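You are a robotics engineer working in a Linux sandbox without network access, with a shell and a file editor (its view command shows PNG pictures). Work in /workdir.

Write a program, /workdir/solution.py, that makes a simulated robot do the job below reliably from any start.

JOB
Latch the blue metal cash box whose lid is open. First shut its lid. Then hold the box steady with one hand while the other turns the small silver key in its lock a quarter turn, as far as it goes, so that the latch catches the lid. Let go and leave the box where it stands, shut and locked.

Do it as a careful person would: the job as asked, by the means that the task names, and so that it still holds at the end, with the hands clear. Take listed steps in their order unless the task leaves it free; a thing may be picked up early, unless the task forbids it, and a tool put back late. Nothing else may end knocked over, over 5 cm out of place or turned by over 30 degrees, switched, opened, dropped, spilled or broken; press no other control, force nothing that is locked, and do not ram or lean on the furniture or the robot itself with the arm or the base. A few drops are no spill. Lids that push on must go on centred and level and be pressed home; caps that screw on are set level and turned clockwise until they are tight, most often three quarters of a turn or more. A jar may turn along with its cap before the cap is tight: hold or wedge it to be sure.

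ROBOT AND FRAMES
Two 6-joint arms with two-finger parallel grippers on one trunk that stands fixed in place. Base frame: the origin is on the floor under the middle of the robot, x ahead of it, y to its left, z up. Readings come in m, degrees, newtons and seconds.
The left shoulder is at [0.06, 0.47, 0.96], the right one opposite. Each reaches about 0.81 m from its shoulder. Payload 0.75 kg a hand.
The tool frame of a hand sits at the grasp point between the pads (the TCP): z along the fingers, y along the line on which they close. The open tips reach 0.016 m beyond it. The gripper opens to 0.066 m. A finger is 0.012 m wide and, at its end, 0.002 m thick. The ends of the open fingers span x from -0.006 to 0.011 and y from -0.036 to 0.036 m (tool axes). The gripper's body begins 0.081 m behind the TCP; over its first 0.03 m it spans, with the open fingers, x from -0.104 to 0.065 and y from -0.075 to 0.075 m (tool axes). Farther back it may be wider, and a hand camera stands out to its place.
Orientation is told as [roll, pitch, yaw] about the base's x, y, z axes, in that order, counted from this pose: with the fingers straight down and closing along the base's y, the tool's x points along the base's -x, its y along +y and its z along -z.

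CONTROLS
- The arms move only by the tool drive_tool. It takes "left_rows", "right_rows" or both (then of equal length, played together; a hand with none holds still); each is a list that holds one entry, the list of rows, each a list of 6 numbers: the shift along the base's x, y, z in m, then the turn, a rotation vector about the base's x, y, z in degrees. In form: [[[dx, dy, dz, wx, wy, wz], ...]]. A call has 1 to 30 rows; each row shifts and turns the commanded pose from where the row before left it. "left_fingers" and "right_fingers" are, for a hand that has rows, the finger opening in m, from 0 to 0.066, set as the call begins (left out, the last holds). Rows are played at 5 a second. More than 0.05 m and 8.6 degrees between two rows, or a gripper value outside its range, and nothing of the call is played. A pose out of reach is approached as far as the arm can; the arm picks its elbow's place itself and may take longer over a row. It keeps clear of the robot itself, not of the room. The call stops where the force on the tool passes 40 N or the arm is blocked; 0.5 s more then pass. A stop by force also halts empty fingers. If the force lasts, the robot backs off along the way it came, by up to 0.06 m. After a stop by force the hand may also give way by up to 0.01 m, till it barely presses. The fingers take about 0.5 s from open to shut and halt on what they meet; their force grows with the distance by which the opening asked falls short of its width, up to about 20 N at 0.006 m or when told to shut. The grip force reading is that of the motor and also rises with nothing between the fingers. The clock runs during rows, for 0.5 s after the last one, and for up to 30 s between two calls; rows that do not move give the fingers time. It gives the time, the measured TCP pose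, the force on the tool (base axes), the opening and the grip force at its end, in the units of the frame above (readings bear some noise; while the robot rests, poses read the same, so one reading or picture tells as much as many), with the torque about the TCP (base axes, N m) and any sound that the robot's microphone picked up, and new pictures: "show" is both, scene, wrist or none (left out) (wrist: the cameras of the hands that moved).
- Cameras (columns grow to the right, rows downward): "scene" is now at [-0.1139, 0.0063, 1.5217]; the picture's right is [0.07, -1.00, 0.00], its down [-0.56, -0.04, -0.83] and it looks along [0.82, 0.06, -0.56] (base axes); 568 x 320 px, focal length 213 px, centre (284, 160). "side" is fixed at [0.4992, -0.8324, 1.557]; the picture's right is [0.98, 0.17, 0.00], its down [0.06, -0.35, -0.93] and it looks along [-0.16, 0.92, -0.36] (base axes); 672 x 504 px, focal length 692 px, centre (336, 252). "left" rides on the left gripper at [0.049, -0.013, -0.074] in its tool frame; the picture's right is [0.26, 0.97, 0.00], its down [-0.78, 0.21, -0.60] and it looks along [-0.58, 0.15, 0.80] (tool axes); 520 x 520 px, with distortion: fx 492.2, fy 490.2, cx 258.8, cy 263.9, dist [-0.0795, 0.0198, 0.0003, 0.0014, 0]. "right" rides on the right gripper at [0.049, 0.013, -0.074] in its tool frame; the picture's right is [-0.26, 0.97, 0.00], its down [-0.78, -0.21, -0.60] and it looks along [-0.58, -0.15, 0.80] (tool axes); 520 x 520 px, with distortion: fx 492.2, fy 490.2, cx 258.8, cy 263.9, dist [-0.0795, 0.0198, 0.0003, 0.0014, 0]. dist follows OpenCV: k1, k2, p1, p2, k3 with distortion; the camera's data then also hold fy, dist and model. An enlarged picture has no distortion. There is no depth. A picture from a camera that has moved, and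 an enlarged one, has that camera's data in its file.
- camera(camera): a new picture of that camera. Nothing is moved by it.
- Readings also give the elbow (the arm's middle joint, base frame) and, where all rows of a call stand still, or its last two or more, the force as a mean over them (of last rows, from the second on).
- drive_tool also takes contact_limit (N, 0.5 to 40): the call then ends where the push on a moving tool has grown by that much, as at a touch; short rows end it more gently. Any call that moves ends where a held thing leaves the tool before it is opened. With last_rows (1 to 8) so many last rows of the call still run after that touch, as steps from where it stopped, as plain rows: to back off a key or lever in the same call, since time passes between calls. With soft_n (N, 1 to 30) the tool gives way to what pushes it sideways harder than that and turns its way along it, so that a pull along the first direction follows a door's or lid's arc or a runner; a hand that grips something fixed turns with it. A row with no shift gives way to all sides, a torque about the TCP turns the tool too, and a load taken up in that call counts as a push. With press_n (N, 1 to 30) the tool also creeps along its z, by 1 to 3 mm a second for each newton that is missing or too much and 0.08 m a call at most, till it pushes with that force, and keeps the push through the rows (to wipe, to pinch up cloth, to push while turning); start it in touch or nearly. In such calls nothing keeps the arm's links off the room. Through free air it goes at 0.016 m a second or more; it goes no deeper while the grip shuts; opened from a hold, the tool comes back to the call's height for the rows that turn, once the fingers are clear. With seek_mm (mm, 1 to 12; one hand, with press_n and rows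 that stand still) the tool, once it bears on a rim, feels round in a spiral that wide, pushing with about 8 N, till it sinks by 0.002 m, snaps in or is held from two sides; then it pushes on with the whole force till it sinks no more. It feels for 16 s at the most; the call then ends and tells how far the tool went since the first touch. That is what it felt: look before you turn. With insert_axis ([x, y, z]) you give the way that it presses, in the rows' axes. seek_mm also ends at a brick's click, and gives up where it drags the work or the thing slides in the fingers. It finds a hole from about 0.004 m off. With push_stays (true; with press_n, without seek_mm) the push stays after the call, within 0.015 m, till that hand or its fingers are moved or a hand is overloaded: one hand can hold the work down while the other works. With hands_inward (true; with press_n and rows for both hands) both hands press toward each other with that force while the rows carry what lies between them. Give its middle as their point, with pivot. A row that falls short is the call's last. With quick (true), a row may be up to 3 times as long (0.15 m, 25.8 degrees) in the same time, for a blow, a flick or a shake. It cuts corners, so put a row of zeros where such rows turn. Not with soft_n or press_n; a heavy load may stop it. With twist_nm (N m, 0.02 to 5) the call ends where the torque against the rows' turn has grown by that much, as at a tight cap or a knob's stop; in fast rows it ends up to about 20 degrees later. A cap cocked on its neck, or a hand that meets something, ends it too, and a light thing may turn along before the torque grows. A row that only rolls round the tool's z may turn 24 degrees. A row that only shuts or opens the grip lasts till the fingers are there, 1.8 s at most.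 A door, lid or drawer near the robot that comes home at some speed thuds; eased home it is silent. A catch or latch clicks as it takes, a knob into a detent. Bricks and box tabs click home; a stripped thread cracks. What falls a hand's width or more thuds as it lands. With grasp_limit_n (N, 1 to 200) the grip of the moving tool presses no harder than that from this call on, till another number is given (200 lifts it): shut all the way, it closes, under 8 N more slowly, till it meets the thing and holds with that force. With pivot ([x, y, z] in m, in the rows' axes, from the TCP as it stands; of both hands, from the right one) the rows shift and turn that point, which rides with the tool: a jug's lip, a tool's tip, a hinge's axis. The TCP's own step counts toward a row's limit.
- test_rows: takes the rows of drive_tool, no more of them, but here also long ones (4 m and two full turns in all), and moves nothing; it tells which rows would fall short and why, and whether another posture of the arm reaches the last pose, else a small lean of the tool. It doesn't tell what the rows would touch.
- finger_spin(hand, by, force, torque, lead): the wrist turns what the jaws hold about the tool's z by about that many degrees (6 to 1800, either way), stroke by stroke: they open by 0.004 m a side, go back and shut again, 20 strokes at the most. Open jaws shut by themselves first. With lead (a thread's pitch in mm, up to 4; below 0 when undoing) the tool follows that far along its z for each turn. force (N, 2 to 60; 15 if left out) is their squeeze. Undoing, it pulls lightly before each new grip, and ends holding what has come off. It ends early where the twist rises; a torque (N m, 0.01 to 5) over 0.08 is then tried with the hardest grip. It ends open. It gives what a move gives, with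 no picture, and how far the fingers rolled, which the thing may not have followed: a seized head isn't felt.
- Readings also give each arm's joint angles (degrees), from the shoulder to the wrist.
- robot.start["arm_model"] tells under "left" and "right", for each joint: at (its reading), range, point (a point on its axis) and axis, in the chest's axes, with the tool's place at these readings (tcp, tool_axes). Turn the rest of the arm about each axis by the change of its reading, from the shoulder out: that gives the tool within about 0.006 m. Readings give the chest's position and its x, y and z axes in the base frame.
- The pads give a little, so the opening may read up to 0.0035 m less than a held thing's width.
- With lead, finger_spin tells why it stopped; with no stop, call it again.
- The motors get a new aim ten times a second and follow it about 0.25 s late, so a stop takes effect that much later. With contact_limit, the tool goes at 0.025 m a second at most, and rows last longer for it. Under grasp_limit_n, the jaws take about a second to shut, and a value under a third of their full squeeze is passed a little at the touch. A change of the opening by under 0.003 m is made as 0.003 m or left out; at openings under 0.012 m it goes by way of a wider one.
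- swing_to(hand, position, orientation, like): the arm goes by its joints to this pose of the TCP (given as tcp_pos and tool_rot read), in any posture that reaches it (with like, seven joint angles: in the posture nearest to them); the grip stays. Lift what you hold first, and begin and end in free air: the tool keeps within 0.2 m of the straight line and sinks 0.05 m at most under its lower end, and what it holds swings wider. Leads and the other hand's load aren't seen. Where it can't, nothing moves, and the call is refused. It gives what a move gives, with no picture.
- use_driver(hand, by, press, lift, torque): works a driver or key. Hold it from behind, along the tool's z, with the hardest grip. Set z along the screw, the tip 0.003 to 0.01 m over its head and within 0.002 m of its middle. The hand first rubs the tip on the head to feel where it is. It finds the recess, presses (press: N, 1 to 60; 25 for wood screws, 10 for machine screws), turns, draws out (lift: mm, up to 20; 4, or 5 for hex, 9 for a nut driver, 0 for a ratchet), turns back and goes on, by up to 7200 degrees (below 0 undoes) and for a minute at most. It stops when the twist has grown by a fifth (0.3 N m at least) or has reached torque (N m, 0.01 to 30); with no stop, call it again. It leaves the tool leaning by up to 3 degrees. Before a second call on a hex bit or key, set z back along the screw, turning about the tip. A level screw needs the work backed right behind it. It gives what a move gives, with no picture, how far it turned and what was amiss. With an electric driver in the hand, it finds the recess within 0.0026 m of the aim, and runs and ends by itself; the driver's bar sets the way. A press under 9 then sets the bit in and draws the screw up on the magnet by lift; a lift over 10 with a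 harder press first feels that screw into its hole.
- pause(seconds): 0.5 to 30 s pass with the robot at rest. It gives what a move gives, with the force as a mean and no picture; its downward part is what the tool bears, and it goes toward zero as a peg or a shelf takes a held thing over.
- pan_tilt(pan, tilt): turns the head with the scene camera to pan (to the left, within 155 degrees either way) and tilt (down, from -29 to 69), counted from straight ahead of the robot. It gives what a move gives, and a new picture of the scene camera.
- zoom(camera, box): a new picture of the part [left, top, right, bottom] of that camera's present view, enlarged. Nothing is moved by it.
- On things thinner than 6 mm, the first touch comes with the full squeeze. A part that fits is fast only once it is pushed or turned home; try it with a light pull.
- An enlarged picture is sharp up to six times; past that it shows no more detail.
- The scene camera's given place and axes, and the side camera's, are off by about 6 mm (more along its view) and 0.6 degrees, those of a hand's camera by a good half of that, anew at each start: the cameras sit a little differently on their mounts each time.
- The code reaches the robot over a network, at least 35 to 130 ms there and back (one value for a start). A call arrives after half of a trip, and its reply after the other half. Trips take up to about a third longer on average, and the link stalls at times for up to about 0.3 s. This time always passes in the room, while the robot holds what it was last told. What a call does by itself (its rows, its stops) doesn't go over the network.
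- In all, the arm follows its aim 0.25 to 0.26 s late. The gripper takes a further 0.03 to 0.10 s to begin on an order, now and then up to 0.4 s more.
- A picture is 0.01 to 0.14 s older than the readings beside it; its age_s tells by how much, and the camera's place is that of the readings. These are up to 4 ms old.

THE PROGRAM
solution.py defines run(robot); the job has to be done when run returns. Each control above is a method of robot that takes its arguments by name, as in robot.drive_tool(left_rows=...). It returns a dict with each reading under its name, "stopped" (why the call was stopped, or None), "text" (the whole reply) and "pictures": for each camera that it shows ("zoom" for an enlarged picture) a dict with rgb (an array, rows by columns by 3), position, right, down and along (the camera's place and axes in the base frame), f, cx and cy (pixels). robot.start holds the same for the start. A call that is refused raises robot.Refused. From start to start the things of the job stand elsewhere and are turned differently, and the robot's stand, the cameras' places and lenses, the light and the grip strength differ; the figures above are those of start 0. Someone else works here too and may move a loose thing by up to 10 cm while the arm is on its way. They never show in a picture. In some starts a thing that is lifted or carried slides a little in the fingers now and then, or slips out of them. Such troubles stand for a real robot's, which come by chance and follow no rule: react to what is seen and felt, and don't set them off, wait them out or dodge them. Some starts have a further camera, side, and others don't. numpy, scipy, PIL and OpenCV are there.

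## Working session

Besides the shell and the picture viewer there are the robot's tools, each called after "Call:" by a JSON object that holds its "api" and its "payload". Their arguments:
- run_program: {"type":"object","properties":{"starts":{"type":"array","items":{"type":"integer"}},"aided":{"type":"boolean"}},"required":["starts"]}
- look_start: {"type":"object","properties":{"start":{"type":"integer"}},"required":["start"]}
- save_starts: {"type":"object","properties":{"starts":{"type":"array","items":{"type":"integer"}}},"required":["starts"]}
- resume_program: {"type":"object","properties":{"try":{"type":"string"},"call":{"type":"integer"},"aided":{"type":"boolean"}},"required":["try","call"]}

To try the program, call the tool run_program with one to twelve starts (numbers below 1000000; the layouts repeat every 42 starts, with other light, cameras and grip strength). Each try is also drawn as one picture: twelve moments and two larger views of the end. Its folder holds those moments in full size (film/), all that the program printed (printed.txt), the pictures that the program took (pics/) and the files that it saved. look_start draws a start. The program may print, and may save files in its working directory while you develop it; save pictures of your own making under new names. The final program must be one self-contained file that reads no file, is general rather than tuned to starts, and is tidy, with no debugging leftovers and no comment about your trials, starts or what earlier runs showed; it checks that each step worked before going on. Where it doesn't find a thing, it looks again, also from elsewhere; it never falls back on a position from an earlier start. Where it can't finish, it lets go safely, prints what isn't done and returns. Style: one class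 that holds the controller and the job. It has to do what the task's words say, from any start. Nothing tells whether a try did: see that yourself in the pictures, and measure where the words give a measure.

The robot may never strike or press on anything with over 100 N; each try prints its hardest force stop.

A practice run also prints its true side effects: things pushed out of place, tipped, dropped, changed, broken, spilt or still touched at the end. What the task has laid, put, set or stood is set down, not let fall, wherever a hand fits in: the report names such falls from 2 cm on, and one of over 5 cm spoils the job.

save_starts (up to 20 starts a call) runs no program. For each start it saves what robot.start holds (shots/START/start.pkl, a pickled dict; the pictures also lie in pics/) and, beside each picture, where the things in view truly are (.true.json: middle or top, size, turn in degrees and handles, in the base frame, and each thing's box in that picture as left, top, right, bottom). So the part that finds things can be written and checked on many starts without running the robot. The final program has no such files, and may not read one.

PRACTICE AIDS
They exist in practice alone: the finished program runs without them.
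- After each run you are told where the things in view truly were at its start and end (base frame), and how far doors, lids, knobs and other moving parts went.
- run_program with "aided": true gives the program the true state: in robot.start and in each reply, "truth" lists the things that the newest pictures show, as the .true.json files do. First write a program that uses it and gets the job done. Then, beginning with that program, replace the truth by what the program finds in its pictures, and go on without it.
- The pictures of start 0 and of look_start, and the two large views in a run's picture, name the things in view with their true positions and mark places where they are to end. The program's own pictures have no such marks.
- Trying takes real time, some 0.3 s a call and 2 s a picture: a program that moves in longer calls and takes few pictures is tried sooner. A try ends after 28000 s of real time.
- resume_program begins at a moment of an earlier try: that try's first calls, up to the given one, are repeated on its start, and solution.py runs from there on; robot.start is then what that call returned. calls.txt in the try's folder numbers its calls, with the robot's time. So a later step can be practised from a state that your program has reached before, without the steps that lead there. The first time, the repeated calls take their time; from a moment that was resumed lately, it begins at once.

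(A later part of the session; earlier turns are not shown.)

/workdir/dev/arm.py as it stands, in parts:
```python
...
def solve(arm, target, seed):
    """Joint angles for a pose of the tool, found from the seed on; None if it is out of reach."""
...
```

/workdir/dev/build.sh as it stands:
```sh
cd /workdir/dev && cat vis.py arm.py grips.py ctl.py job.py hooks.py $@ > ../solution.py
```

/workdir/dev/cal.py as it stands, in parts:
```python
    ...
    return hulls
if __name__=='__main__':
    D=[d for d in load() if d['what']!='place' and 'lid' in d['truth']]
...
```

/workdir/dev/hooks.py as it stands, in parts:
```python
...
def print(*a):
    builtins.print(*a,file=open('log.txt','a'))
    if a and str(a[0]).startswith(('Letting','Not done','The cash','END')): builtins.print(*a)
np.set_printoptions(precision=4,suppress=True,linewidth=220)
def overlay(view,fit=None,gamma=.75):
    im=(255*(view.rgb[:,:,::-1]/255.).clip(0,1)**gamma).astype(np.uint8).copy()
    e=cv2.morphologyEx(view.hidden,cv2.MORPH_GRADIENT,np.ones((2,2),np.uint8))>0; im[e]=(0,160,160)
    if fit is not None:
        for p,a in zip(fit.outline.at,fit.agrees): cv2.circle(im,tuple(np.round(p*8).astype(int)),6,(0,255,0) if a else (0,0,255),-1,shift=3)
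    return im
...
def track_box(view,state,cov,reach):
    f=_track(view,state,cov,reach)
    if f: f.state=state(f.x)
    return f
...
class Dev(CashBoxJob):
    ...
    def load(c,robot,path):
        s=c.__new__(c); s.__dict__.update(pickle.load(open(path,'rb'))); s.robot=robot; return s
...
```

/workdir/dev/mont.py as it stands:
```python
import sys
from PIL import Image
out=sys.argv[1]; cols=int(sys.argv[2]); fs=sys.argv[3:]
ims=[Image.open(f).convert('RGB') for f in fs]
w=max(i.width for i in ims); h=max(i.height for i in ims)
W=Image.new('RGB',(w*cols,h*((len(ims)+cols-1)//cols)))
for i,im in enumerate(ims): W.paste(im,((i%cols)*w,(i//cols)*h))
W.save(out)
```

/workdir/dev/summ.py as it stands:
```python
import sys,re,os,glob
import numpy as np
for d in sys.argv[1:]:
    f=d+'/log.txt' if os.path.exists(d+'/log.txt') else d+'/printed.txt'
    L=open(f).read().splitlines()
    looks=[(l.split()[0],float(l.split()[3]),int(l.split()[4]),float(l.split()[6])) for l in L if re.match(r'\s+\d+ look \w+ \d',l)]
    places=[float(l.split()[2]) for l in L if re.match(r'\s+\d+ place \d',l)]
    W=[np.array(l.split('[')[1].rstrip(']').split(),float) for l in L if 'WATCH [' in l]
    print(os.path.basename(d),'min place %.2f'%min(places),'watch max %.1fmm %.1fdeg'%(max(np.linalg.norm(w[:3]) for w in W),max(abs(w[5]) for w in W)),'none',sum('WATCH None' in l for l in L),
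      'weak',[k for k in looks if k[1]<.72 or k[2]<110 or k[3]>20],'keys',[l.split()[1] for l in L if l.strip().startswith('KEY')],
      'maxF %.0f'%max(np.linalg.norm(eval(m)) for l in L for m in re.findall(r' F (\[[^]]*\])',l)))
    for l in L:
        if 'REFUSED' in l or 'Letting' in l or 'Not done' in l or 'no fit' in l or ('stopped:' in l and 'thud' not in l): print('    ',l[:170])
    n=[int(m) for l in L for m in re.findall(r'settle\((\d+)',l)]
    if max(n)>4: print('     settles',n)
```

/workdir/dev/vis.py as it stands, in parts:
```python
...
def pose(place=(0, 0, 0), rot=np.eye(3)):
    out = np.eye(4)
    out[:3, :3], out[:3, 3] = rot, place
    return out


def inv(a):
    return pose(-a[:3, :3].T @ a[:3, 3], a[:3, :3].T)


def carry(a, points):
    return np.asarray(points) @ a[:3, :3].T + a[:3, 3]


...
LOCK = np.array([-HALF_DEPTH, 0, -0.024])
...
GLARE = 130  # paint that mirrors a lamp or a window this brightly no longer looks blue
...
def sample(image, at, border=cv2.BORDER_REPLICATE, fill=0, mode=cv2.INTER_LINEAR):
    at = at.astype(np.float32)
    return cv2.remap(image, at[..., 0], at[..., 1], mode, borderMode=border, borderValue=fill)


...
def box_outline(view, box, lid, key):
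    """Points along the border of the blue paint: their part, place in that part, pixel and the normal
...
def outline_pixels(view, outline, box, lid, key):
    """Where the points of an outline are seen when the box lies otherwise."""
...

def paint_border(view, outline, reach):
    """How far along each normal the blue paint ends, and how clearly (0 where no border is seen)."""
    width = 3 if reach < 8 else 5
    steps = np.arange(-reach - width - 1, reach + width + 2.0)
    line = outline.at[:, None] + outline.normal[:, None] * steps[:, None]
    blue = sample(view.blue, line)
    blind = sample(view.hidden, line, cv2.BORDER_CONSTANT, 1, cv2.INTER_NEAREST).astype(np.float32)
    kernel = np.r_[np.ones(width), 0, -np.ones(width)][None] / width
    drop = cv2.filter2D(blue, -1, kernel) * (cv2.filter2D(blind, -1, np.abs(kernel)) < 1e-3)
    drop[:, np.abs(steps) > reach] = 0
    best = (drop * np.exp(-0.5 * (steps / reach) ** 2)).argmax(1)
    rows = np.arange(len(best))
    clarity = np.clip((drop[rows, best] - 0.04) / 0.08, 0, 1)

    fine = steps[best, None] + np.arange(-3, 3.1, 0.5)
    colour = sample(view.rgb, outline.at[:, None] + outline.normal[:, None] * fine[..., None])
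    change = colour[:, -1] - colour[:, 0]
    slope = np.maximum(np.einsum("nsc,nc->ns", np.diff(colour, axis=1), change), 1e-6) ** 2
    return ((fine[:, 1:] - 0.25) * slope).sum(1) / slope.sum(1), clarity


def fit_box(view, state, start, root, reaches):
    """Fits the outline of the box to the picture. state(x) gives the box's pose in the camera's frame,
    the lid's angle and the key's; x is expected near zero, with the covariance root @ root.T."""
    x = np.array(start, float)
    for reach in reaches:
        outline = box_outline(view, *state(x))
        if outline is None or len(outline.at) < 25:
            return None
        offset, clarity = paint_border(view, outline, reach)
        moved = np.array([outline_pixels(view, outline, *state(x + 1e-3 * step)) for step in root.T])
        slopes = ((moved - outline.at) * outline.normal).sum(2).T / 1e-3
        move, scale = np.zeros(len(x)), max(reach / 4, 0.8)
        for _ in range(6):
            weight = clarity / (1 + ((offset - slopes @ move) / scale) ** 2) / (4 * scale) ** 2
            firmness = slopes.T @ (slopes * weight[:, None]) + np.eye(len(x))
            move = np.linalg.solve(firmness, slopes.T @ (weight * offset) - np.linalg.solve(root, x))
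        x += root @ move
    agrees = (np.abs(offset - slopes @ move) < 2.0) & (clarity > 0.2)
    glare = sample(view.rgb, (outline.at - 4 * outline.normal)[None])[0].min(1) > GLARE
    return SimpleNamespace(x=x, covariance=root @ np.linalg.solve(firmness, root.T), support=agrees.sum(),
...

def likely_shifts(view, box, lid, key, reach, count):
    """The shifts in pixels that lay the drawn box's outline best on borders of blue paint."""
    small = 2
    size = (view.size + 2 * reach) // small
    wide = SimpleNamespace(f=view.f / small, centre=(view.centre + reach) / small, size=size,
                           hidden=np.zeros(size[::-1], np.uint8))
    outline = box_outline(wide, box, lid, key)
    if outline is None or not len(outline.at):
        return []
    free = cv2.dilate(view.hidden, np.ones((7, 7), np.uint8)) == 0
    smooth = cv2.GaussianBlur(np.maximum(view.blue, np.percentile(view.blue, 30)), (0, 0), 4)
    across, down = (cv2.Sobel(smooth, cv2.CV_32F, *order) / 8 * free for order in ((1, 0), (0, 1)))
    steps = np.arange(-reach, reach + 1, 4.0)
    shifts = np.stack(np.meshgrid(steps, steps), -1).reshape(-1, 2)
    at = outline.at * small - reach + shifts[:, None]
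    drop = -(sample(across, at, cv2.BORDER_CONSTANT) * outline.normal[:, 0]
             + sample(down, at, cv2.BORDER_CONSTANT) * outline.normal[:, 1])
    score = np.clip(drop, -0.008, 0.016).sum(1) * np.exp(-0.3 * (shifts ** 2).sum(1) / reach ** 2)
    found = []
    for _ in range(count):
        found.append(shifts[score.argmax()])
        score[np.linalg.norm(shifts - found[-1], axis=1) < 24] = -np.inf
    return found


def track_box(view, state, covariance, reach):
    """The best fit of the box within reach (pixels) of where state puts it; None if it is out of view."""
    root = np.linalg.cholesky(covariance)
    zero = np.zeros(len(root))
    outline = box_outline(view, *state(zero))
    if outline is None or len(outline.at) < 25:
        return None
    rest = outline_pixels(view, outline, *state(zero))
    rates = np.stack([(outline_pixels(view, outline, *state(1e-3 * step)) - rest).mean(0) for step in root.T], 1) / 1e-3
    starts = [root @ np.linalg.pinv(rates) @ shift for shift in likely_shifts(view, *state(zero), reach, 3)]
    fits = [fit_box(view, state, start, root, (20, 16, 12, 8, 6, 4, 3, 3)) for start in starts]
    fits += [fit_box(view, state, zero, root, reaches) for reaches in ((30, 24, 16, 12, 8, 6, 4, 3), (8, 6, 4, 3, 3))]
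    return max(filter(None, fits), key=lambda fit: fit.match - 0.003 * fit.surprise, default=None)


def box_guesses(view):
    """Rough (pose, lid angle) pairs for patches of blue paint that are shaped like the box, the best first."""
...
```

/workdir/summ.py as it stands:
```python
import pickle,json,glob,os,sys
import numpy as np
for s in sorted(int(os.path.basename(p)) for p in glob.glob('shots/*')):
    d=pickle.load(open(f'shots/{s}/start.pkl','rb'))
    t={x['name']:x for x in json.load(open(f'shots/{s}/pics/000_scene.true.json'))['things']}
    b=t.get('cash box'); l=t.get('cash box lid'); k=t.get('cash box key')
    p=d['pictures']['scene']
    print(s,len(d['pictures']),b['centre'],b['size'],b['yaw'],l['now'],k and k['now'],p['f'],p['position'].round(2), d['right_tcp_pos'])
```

```bash
cd /workdir/dev && python3 summ.py ../runs/016_*; grep -v "turn \|WATCH\|place" ../runs/016_start4/log.txt | cut -c1-260 | sed -e "s/'lid'/L/; s/'box'/B/; s/'key'/K/; s/sd \[[^]]*\]//" | head -50
```

```text
016_start1 min place 0.93 watch max 1.4mm 0.5deg none 0 weak [('34', 0.63, 229, 3.0), ('71', 0.7, 141, 1.0)] keys ['None', '89.0', '89.0'] maxF 28
016_start10 min place 0.91 watch max 1.1mm 0.4deg none 0 weak [] keys ['0.0', '90.0', '90.0'] maxF 25
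016_start12 min place 0.89 watch max 2.6mm 0.4deg none 0 weak [('23', 0.71, 120, 4.0)] keys ['None', '90.0', '89.0'] maxF 23
016_start13 min place 0.93 watch max 1.8mm 0.2deg none 0 weak [('33', 0.68, 215, 5.0), ('47', 0.61, 139, 7.0), ('49', 0.66, 221, 11.0), ('52', 0.7, 219, 1.0), ('59', 0.69, 181, 3.0)] keys ['None', '90.0', '90.0'] maxF 26
     settles [1, 2, 1, 2, 1, 2, 5, 3, 4]
016_start14 min place 0.90 watch max 1.9mm 0.3deg none 0 weak [('21', 0.95, 87, 1.0), ('37', 0.66, 215, 2.0)] keys ['0.0', '89.0', '90.0'] maxF 24
016_start4 min place 0.89 watch max 5.4mm 0.2deg none 0 weak [] keys ['-2.0', '89.0', '89.0'] maxF 24
016_start8 min place 0.90 watch max 2.2mm 0.4deg none 0 weak [] keys ['-3.0', '90.0', '90.0'] maxF 21
016_start9 min place 0.89 watch max 1.4mm 0.4deg none 0 weak [] keys ['-3.0', '89.0', '90.0'] maxF 26
PLAN right (-1, -45, 12) 11 [  3.  14.  80.  65.  47. 110.] [  7.  10. 100.  64.  66.  -3.]
   8 look right 0.96 290 chi 1 change [  6.8  -8.6 -13.4  -1.4  -0.7   1.3]  lid 108.1 key 0.0 {L: 105.0, B: [0.51, -0.145, 0.994, -90.0], K: 90.0}
entry right n 10 t 8.5 inbox [  95.9 -153.7  122.3] ('err', [-1.5, -0.9, -9.2, 0.0, 1.3, 1.0]) F [-17.0, -2.0, -4.6] M [0.11, 0.18, 0.32] w 0.0659 q [  4.  13.  81.  65.  46. 113.]
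settle(1) right n 11 t 10.4 inbox [ 129.5 -118.2  119.3] ('err', [0.9, -0.5, -1.9, -0.4, -0.1, -0.2]) F [-18.2, -4.1, -5.5] M [0.08, 0.21, 0.4] w 0.0659 q [  8.  20.  72.  61.  42. 118.]
   12 look right 0.93 152 chi 6 change [ 6.7  0.6 -6.7  0.2  1.2  0.3]  lid 106.6 key 0.0 {L: 105.0, B: [0.51, -0.145, 0.994, -90.0], K: 90.0}
settle(2) right n 14 t 12.9 inbox [ 128.4 -116.9  121.2] ('err', [-0.2, 0.8, 0.1, 0.1, 0.1, -0.3]) F [21.8, 2.4, 4.7] M [-0.1, 0.17, 0.39] w 0.0659 q [  9.  18.  74.  62.  41. 116.]
   15 look right 0.94 164 chi 2 change [ 0.8 -0.   3.1 -0.2  0.   0.1]  lid 106.5 key 0.0 {L: 105.0, B: [0.51, -0.145, 0.994, -90.0], K: 90.0}
settle(3) right n 18 t 17.1 inbox [126.2 -77.1 120.2] ('err', [1.1, -0.4, -2.4, -0.0, 0.2, -0.3]) F [-6.6, -0.5, -5.8] M [0.07, -0.06, -0.17] w 0.0659 q [ 14.  18.  75.  61.  35. 117.]
arc right n 20 t 21.7 inbox [  66.9 -101.8  124.6] ('err', [0.9, -0.0, -4.7, -0.4, 0.5, -0.1]) F [-18.1, 0.7, -3.9] M [0.05, 0.01, -0.47] w 0.0419 q [ 3. 23. 74. 83. 73. 70.]
arc right n 21 t 25.3 inbox [   5.9 -100.7   90.5] ('err', [3.9, -1.5, -12.8, -0.7, 1.4, 0.1]) F [20.7, 0.2, 0.5] M [0.19, 0.12, 0.37] w 0.0422 q [ 4. 20. 78. 72. 85. 42.]
   22 look right 0.98 172 chi 2 change [-4.4 -2.2  2.9 -0.4  0.6  0. ]  lid 40.4 key 0.0 {L: 38.8, B: [0.51, -0.144, 0.994, -90.0], K: 90.0}
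arc right n 23 t 28.1 inbox [-24.4 -91.   77.6] ('err', [0.3, -1.0, 1.9, -0.3, -0.5, 0.4]) F [19.5, -0.1, 1.2] M [0.13, 0.26, 0.37] w 0.0605 q [ 8. 14. 84. 63. 78. 23.]
   24 look right 0.94 190 chi 0 change [ 1.4 -0.8 -0.9  0.2 -0.   0.1]  lid 24.2 key 0.0 {L: 22.8, B: [0.509, -0.143, 0.994, -90.0], K: 90.0}
arc right n 25 t 30.1 inbox [-37.2 -89.9  49.5] ('err', [0.8, -1.6, -2.3, -1.0, -0.5, -0.4]) F [17.8, 0.4, -0.5] M [-0.1, 0.17, 0.42] w 0.0605 q [10.  9. 95. 61. 68. 10.]
   26 look right 0.92 196 chi 0 change [-0.5 -0.   0.3 -0.  -0.1  0.3]  lid 10.4 key 0.0 {L: 9.7, B: [0.509, -0.143, 0.994, -90.0], K: 90.0}
settle(1) right n 27 t 31.8 inbox [-42.6 -89.1  41.9] ('err', [-0.5, -0.8, 0.4, -0.1, -0.0, 0.0]) F [18.3, 0.0, -0.1] M [-0.05, 0.19, 0.46] w 0.0605 q [ 10.   7. 100.  64.  64.   3.]
   call 28 drive_tool t 34.6 stopped: None {'heard': 'thud'}
   30 look right 0.9 173 chi 2 change [-1.  -2.8 -3.2 -0.  -0.7  0.6]  lid -1.3 key 0.0 {L: -0.0, B: [0.509, -0.143, 0.994, -90.0], K: 90.0}
PLAN right None 8 [  76.    7.  119.   89.  -75. -143.] [ 65.  16. 117.  79. -68. -25.]
   39 look right 0.72 233 chi 2 change [-2.8  0.1  5.5  0.5  0.1 -1.1]  lid 0.4 key 0.0 {L: -0.0, B: [0.509, -0.143, 0.994, -90.0], K: 90.0}
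entry right n 41 t 47.9 inbox [-172.3    1.6   25.3] ('err', [-1.0, -0.4, -1.0, 0.3, 0.7, 0.1]) F [-0.3, 2.7, 5.3] M [-0.08, -0.16, -0.39] w 0.0659 q [  76.    8.  119.   90.  -75. -143.]
PLAN left (1, (-0.042, 0.072), 75, 25, 180) 24 [ 45.  34.  54.  46.  39. 127.] [ 45.  35.  64.  58.  33. 113.]
   47 look left 0.76 139 chi 5 change [ 10.8 -18.  -14.1   3.   -4.   -2.2]  lid 0.1 key 0.0 {L: -0.0, B: [0.509, -0.143, 0.994, -90.0], K: 90.0}
entry left n 49 t 54.9 inbox [-41.5  83.1  54.4] ('err', [4.6, -4.2, -32.5, 2.7, 1.3, -1.0]) F [18.3, -14.6, 2.1] M [0.04, 0.14, -0.19] w 0.0659 q [ 44.  32.  62.  52.  38. 126.]
settle(1) left n 51 t 57.8 inbox [-45.4  86.5  43. ] ('err', [0.7, -0.8, 1.1, 0.3, -0.1, -0.1]) F [18.2, -15.6, 0.1] M [0.14, 0.1, -0.32] w 0.0 q [ 44.  30.  69.  60.  32. 116.]
press left n 52 t 60.1 inbox [-49.   87.7  39.6]  F [11.7, -9.7, 4.9] M [0.01, 0.09, -0.25] w 0.0 q [ 44.  29.  73.  68.  30. 108.]
press left n 53 t 62.3 inbox [-49.6  87.8  39. ]  F [10.2, -9.7, 10.6] M [-0.1, 0.02, -0.22] w 0.0 q [ 44.  28.  75.  73.  29. 102.]
   54 look right 0.93 228 chi 1 change [-0.5  3.8 -0.6 -0.3 -0.1 -0.3]  lid -0.2 key 0.0 {L: -0.0, B: [0.509, -0.143, 0.994, -90.0], K: 90.0}
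settle(1) right n 55 t 64.2 inbox [-151.6    3.6  -15.6] ('err', [-0.1, 1.6, 0.9, 0.1, 0.2, 0.2]) F [-1.8, 2.3, 4.8] M [-0.02, 0.04, -0.13] w 0.0659 q [  72.   13.  121.   84.  -73. -134.]
   56 look right 0.93 283 chi 1 change [ 1.  -0.3 -2.4  0.5 -0.2  0.2]  lid -0.2 key 0.0 {L: -0.0, B: [0.509, -0.143, 0.994, -90.0], K: 90.0}
   KEY -2.0 90.0
settle(1) right n 58 t 67.4 inbox [-124.3    0.9  -20.2] ('err', [-0.6, -1.1, 0.2, 0.0, 0.1, 0.0]) F [-6.6, -11.5, 3.1] M [0.01, -0.19, -0.36] w 0.0301 q [  68.   15.  119.   82.  -70. -135.]
   59 look right 0.9 254 chi 0 change [ 0.4 -0.4  0.6  0.   0.   0.1]  lid -0.1 key 0.0 {L: -0.0, B: [0.509, -0.143, 0.994, -90.0], K: 90.0}
settle(1) right n 60 t 69.7 inbox [-102.4    2.9  -24.8] ('err', [-0.4, 0.9, -1.3, -0.3, 0.2, 0.2]) F [-6.9, -11.3, 3.2] M [-0.04, -0.18, -0.35] w 0.0301 q [  65.   17.  117.   80.  -68. -135.]
   72 look right 0.88 258 chi 9 change [-4.3  0.2  0.3  0.   5.2  1.3]  lid -1.3 key 90.0 {L: -0.0, B: [0.511, -0.14, 0.994, -91.0], K: 0.0}
   KEY 89.0 0.0
   75 look right 0.91 232 chi 2 change [-0.1 -1.2  2.7  0.1 -0.1  0.1]  lid -1.1 key 89.0 {L: -0.0, B: [0.511, -0.14, 0.994, -91.0], K: 0.0}
   KEY 89.0 0.0
The cash box is shut and locked.
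END 89 106.2 {L: -0.0, B: [0.511, -0.14, 0.994, -91.0], K: 0.0}
```

```bash
cd /workdir && python3 dev/mont.py /tmp/m.png 3 runs/016_start1/fit_034.jpg runs/016_start13/fit_033.jpg runs/016_start13/fit_047.jpg runs/016_start13/fit_049.jpg runs/016_start13/fit_059.jpg runs/016_start14/fit_037.jpg; head -5 runs/016_start4/calls.txt | cut -c1-300; grep -A12 "==== 48 swing" runs/016_start4/texts.txt | cut -c1-200;  sed -n 46,52p runs/016_start4/calls.txt | cut -c1-300
```

```text
1 0.7 s camera
2 1.3 s zoom
3 2.9 s drive_tool
4 4.4 s swing_to
5 5.7 s swing_to
==== 48 swing_to
clock: 54.9
left_tcp_pos: [0.4686, -0.0565, 1.0759]
left_tool_rot: [12.1, 63.4, 117.3]
left_wrist_force: [18.3, -14.6, 2.1]
left_moment: [0.04, 0.14, -0.19]
left_gripper_width: 0.0659
left_grip_force: 0.0
left_joint angles: [43.9, 31.7, 0.0, 62.3, 51.5, 37.9, 125.7]
left_elbow: [0.2101, 0.326, 1.1839]
right_tcp_pos: [0.339, -0.1462, 1.0398]
right_tool_rot: [-81.4, -1.4, 88.3]
right_wrist_force: [-1.6, -0.7, 5.3]
46 53.4 s zoom
47 53.6 s camera
48 54.9 s swing_to
49 55.0 s zoom
50 56.6 s drive_tool
51 57.8 s drive_tool
52 60.1 s drive_tool
```

View /tmp/m.png

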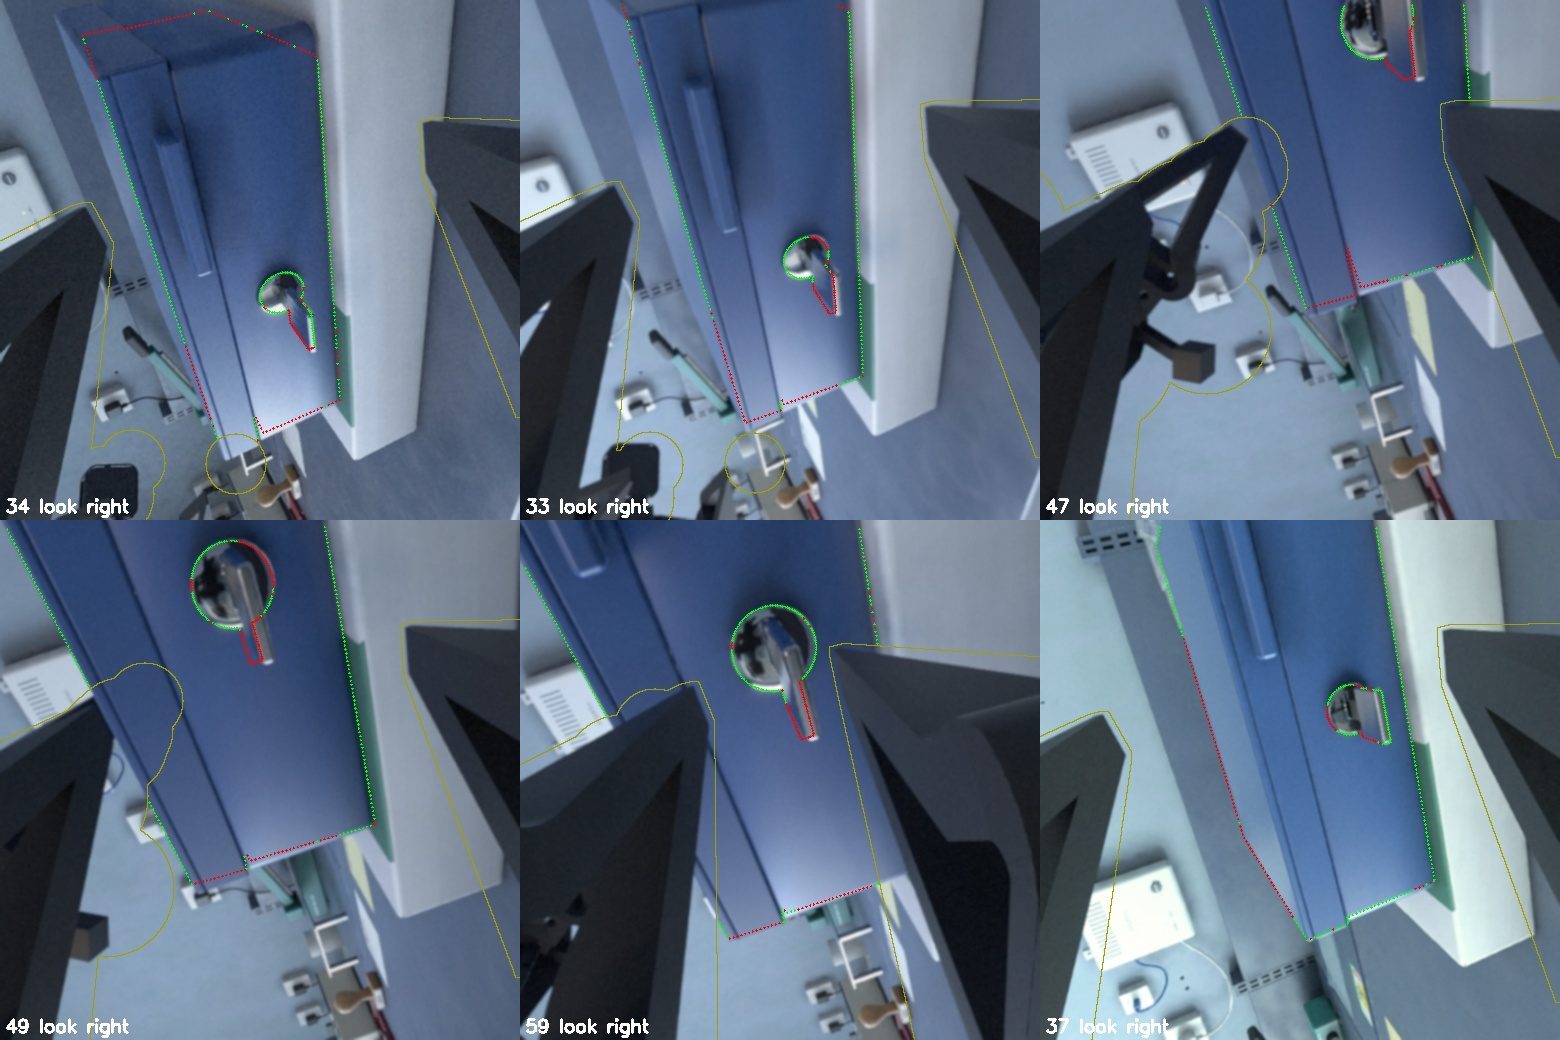

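```bash
cd /workdir && ls runs/016_start4/pics | head -50 | tr '\n' ' '; python3 - <<'EOF'
import pickle,numpy as np,cv2
ims=[]
for f in ('016_start4/fit_030','016_start4/fit_056','016_start4/fit_075','016_start4/fit_026','016_start14/fit_037','016_start4/fit_015'):
    d=pickle.load(open(f'runs/{f}.pkl','rb')); im=d['rgb'].astype(np.float32)[...,::-1]/255
    im=im**.6; ims.append((255*np.clip((im-.15)/.6,0,1)).astype(np.uint8))
cv2.imwrite('/tmp/m.png',np.vstack([np.hstack(ims[:3]),np.hstack(ims[3:])]))
EOF
```

```text
000_left.json 000_left.png 000_right.json 000_right.png 000_scene.json 000_scene.png 000_side.json 000_side.png 001_scene.json 001_scene.png 002_zoom.json 002_zoom.png 008_zoom.json 008_zoom.png 009_right.json 009_right.png 011_zoom.json 011_zoom.png 013_right.json 013_right.png 017_right.json 017_right.png 026_right.json 026_right.png 028_right.json 028_right.png 030_right.json 030_right.png 035_right.json 035_right.png 045_zoom.json 045_zoom.png 046_right.json 046_right.png 048_zoom.json 048_zoom.png 054_zoom.json 054_zoom.png 055_left.json 055_left.png 058_zoom.json 058_zoom.png 064_right.json 064_right.png 066_right.json 066_right.png 070_right.json 070_right.png 086_right.json 086_right.png 
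```

View /tmp/m.png

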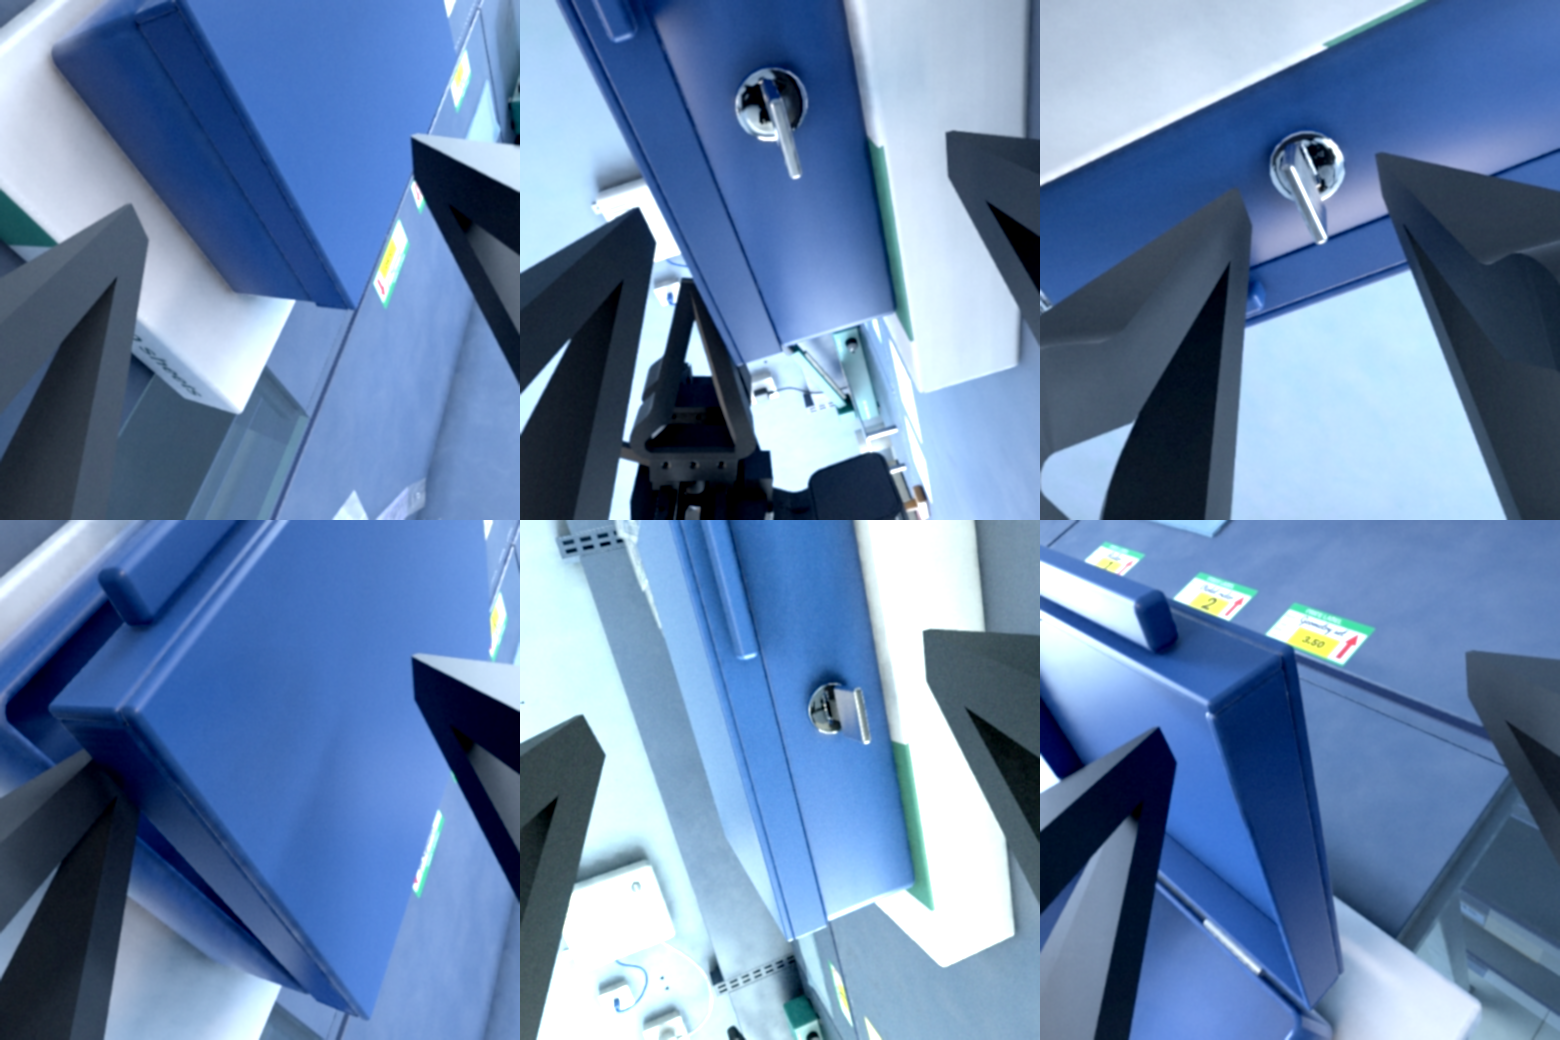

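```bash
cd /workdir/dev && cat > t19.py <<'EOF'
src=open('cal.py').read(); exec(src[:src.index("if __name__")])
h=open('hooks.py').read(); exec(h[h.index('def overlay'):h.index('_track=')])
rng=np.random.default_rng(0)
want=['016_start1/fit_034','016_start13/fit_033','016_start13/fit_047','016_start13/fit_049','016_start13/fit_059','016_start14/fit_037']
D=[d for d in load() if any(w in d['file'] for w in want)]
ims=[]
for d in D:
    v=d['view']; box,lid,key=d['state']; lid=0
    cam=inv(box); c0=LOCK
    def state(x):
        R=cv2.Rodrigues(np.radians(x[3:6]))[0]
        return box@pose(c0+x[:3]-R@c0,R),lid,key
    root=np.diag([.01]*3+[5]*3)
    fits=[fit_box(v,state,root@rng.normal(size=6)*[.1,.1,.1,1,1,1],root,(12,8,6,4,3,3)) for _ in range(80)]
    fits=sorted(filter(None,fits),key=lambda f:-f.match)
    print(d['file'][-24:],round(d['match'],2),[round(f.match,2) for f in fits[:40:4]],(fits[0].x*[1e3,1e3,1e3,1,1,1]).round(1))
    ims.append(overlay(v,fits[0]))
cv2.imwrite('/tmp/m.png',np.vstack([np.hstack(ims[:3]),np.hstack(ims[3:])]))
EOF
time python3 t19.py
```

```text
s/016_start1/fit_034.pkl 0.63 [np.float64(0.65), np.float64(0.65), np.float64(0.64), np.float64(0.64), np.float64(0.64), np.float64(0.64), np.float64(0.64), np.float64(0.64), np.float64(0.64), np.float64(0.64)] [ 0.6  0.8 -0.  -0.1 -0.  -0.7]
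/016_start13/fit_033.pkl 0.68 [np.float64(0.74), np.float64(0.74), np.float64(0.73), np.float64(0.73), np.float64(0.72), np.float64(0.7), np.float64(0.7), np.float64(0.7), np.float64(0.7), np.float64(0.7)] [ 5.6  3.2 -2.8  0.9 -1.   2.1]
/016_start13/fit_047.pkl 0.61 [np.float64(0.84), np.float64(0.83), np.float64(0.83), np.float64(0.83), np.float64(0.83), np.float64(0.83), np.float64(0.83), np.float64(0.83), np.float64(0.83), np.float64(0.83)] [-6.4 -1.7  1.1  0.4 -5.2 -1. ]
/016_start13/fit_049.pkl 0.66 [np.float64(0.87), np.float64(0.87), np.float64(0.87), np.float64(0.87), np.float64(0.87), np.float64(0.87), np.float64(0.87), np.float64(0.87), np.float64(0.87), np.float64(0.87)] [-2.5 -0.7 -0.2  0.1 -5.1 -0.3]
/016_start13/fit_059.pkl 0.69 [np.float64(0.84), np.float64(0.84), np.float64(0.84), np.float64(0.84), np.float64(0.84), np.float64(0.84), np.float64(0.84), np.float64(0.83), np.float64(0.83), np.float64(0.83)] [-1.  -0.4  0.2  0.2 -3.4 -0.7]
/016_start14/fit_037.pkl 0.66 [np.float64(0.79), np.float64(0.65), np.float64(0.64), np.float64(0.64), np.float64(0.64), np.float64(0.64), np.float64(0.64), np.float64(0.64), np.float64(0.64), np.float64(0.64)] [ 1.1  0.3 -0.2  0.1 -0.3  0.4]
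real	0m7.757s
user	0m6.056s
sys	0m1.740s
```

View /tmp/m.png

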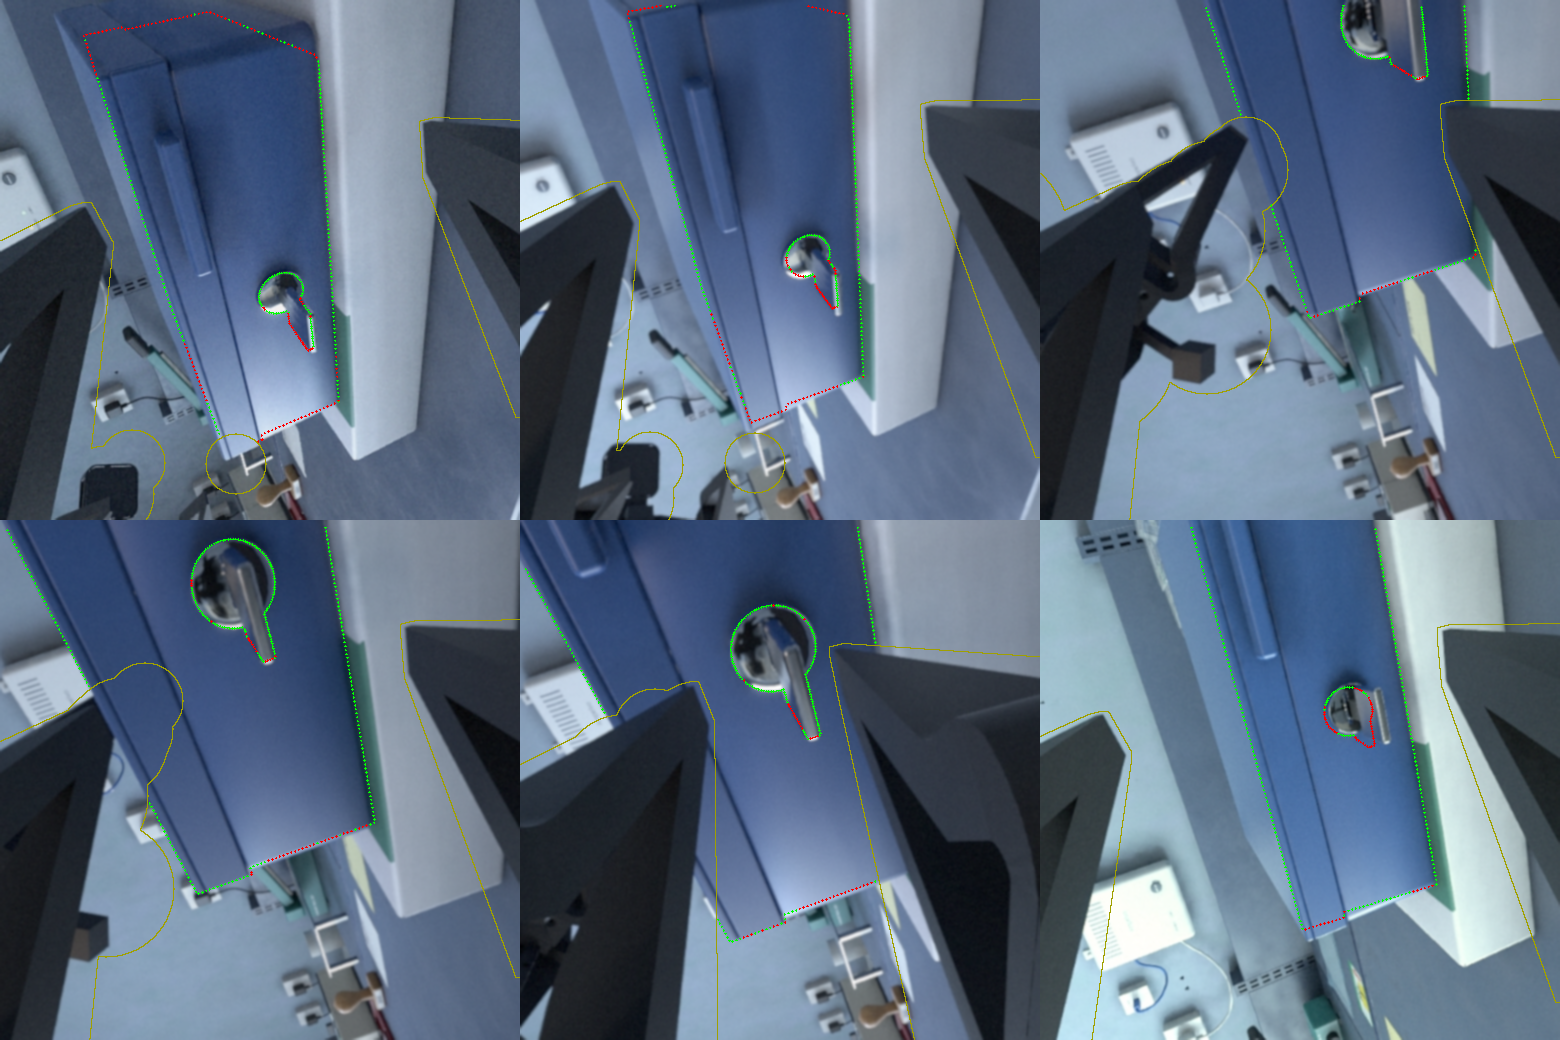

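```bash
cd /workdir/dev && cp vis.py vis_old3.py && python3 - <<'EOF'
s=open('vis.py').read()
a=s.index('def paint_border'); b=s.index('def likely_shifts')
s=s[:a]+'''def paint_border(view, outline, reach):
    """How far along each normal the paint ends, and how clearly (0 where no border is seen). Paint that is seen
    at a slant mirrors the room and looks pale, so within a short reach any change of colour counts as well."""
    width = 3 if reach < 8 else 5
    steps = np.arange(-reach - width - 1, reach + width + 2.0)
    line = outline.at[:, None] + outline.normal[:, None] * steps[:, None]
    blind = sample(view.hidden, line, cv2.BORDER_CONSTANT, 1, cv2.INTER_NEAREST).astype(np.float32)
    kernel = np.r_[np.ones(width), 0, -np.ones(width)][None] / width
    drop = cv2.filter2D(sample(view.blue, line), -1, kernel)
    if reach < 12:
        change = np.linalg.norm(cv2.filter2D(np.sqrt(sample(view.rgb, line)), -1, kernel), axis=2)
        drop = np.maximum(drop, 0) + 0.1 * np.tanh(change)
    drop *= (cv2.filter2D(blind, -1, np.abs(kernel)) < 1e-3) & (np.abs(steps) <= reach)
    best = (drop * np.exp(-0.5 * (steps / reach) ** 2)).argmax(1)
    clarity = np.clip((drop[np.arange(len(best)), best] - 0.04) / 0.08, 0, 1)

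    fine = steps[best, None] + np.arange(-3, 3.1, 0.5)
    colour = sample(view.rgb, outline.at[:, None] + outline.normal[:, None] * fine[..., None])
    change = colour[:, -1] - colour[:, 0]
    slope = np.maximum(np.einsum("nsc,nc->ns", np.diff(colour, axis=1), change), 1e-6) ** 2
    return ((fine[:, 1:] - 0.25) * slope).sum(1) / slope.sum(1), clarity


def fit_box(view, state, start, root, reaches):
    """Fits the outline of the box to the picture. state(x) gives the box's pose in the camera's frame,
    the lid's angle and the key's; x is expected near zero, with the covariance root @ root.T."""
    x = np.array(start, float)
    for reach in reaches:
        outline = box_outline(view, *state(x))
        if outline is None or len(outline.at) < 25:
            return None
        offset, clarity = paint_border(view, outline, reach)
        moved = np.array([outline_pixels(view, outline, *state(x + 1e-3 * step)) for step in root.T])
        slopes = ((moved - outline.at) * outline.normal).sum(2).T / 1e-3
        move, scale = np.zeros(len(x)), max(reach / 4, 0.8)
        for _ in range(6):
            weight = clarity / (1 + ((offset - slopes @ move) / scale) ** 2) / (4 * scale) ** 2
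            firmness = slopes.T @ (slopes * weight[:, None]) + np.eye(len(x))
            move = np.linalg.solve(firmness, slopes.T @ (weight * offset) - np.linalg.solve(root, x))
        x += root @ move
    agrees = (np.abs(offset - slopes @ move) < 2.0) & (clarity > 0.2)
    glare = sample(view.rgb, (outline.at - 4 * outline.normal)[None])[0].min(1) > GLARE
    return SimpleNamespace(x=x, covariance=root @ np.linalg.solve(firmness, root.T), slopes=slopes,
                           support=agrees.sum(), match=agrees.sum() / np.where(glare & ~agrees, 0.3, 1).sum(),
                           agrees=agrees, outline=outline,  # DEV
                           surprise=np.sum(np.linalg.solve(root, x) ** 2))


def best_fit(fits):
    return max(filter(None, fits), key=lambda fit: fit.match - 0.003 * fit.surprise, default=None)


'''+s[b:]
s=s.replace('''    return max(filter(None, fits), key=lambda fit: fit.match - 0.003 * fit.surprise, default=None)


def box_guesses''','''    fit = best_fit(fits)
    if fit is None:
        return None
    # Other poses give nearly the same outline: start again from those along which it changes least.
    rates, ways = np.linalg.eigh(fit.slopes.T @ fit.slopes / len(fit.slopes))
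    steps = [root @ ways[:, i] * min(12 / rates[i] ** 0.5, 2) for i in np.flatnonzero(rates > 1)[:3]]
    return best_fit([fit] + [fit_box(view, state, fit.x + far * step, root, (10, 8, 6, 4, 3, 3))
                             for step in steps for far in (-1, -0.4, 0.4, 1)])


def box_guesses''')
open('vis.py','w').write(s)
EOF
cat > t20.py <<'EOF'
src=open('cal.py').read(); exec(src[:src.index("if __name__")])
h=open('hooks.py').read(); exec(h[h.index('def overlay'):h.index('_track=')])
import sys,time
rng=np.random.default_rng(0)
D=[d for d in load() if d['what']!='place' and 'lid' in d['truth'] and d['file'].split('/')[3]>='014']
print(len(D))
REF={}
t0=time.time()
for d in D:
    v=d['view']; box,lid,key=d['state']; lid=max(d['truth']['lid'],0); key=90-d['truth']['key']
    c0=carry(inv(box),[0,0,.11])
    def mk(box):
        def state(x):
            R=cv2.Rodrigues(np.radians(x[3:6]))[0]
            return box@pose(c0+x[:3]-R@c0,R),lid,key
        return state
    cov=np.diag([.008]*3+[4]*3)**2
    f=track_box(v,mk(box),cov,20); b=mk(box)(f.x)[0]
    f2=track_box(v,mk(b),cov,20)
    REF[d['file']]=(mk(b)(f2.x)[0],lid,key,f2.match,d['match'],f.x+f2.x)
    d['ov']=overlay(v,f2)
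pickle.dump(REF,open('/tmp/ref.pkl','wb'))
print('time per fit',(time.time()-t0)/len(D)/2)
m=np.array([r[3] for r in REF.values()]); print(np.percentile(m,[0,2,10,50]))
o=sorted(D,key=lambda d:REF[d['file']][3])[:6]+sorted(D,key=lambda d:-np.linalg.norm(REF[d['file']][5][3:]))[:6]
for d in o: print(d['file'][-24:],np.round(REF[d['file']][3:5],2),(REF[d['file']][5]*[1e3,1e3,1e3,1,1,1]).round(1))
ims=[cv2.resize(d['ov'],(390,390),interpolation=cv2.INTER_AREA) for d in o]
cv2.imwrite('/tmp/m.png',np.vstack([np.hstack(ims[i:i+4]) for i in (0,4,8)]))
EOF
time python3 t20.py
```

```text
244
time per fit 0.19394708168311198
[0.7865 0.8077 0.8628 0.9397]
s/015_start6/fit_019.pkl [0.79 0.79] [-2.1  1.9 -2.1  1.6 -0.3 -1.6]
/016_start12/fit_023.pkl [0.79 0.71] [-1.7 -8.2  0.5 -1.5 -0.5 -0.9]
s/016_start1/fit_034.pkl [0.79 0.63] [-1.7 -1.4  1.4 -0.2  0.2  0. ]
/015_start19/fit_084.pkl [0.81 0.76] [ 6.8  0.9  0.5  0.8 -1.3 -0.9]
s/015_start6/fit_027.pkl [0.81 0.8 ] [ 0.4 -0.4  0.2  0.1  0.2  0.1]
s/014_start2/fit_019.pkl [0.81 0.81] [-0.8 -0.4  0.7 -0.2 -0.1 -0.6]
/015_start31/fit_024.pkl [0.83 0.78] [-2.6  2.3  4.8  3.2  1.8  5.9]
s/016_start8/fit_075.pkl [0.92 0.77] [ 9.7  0.9 -2.3 -0.3 -5.8 -1.8]
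/015_start19/fit_031.pkl [0.97 0.63] [-0.8 -0.4  4.7  2.4  1.8  4.9]
s/014_start3/fit_063.pkl [0.86 0.83] [-2.   0.2  0.1  0.1  5.4 -0.8]
/015_start31/fit_078.pkl [0.88 0.93] [-0.2 -0.2  0.7  0.2  5.3 -0.1]
/015_start27/fit_074.pkl [0.89 0.62] [ 7.1 -0.8  1.9  0.1 -4.7 -2.3]
real	1m36.438s
user	1m35.709s
sys	0m0.852s
```

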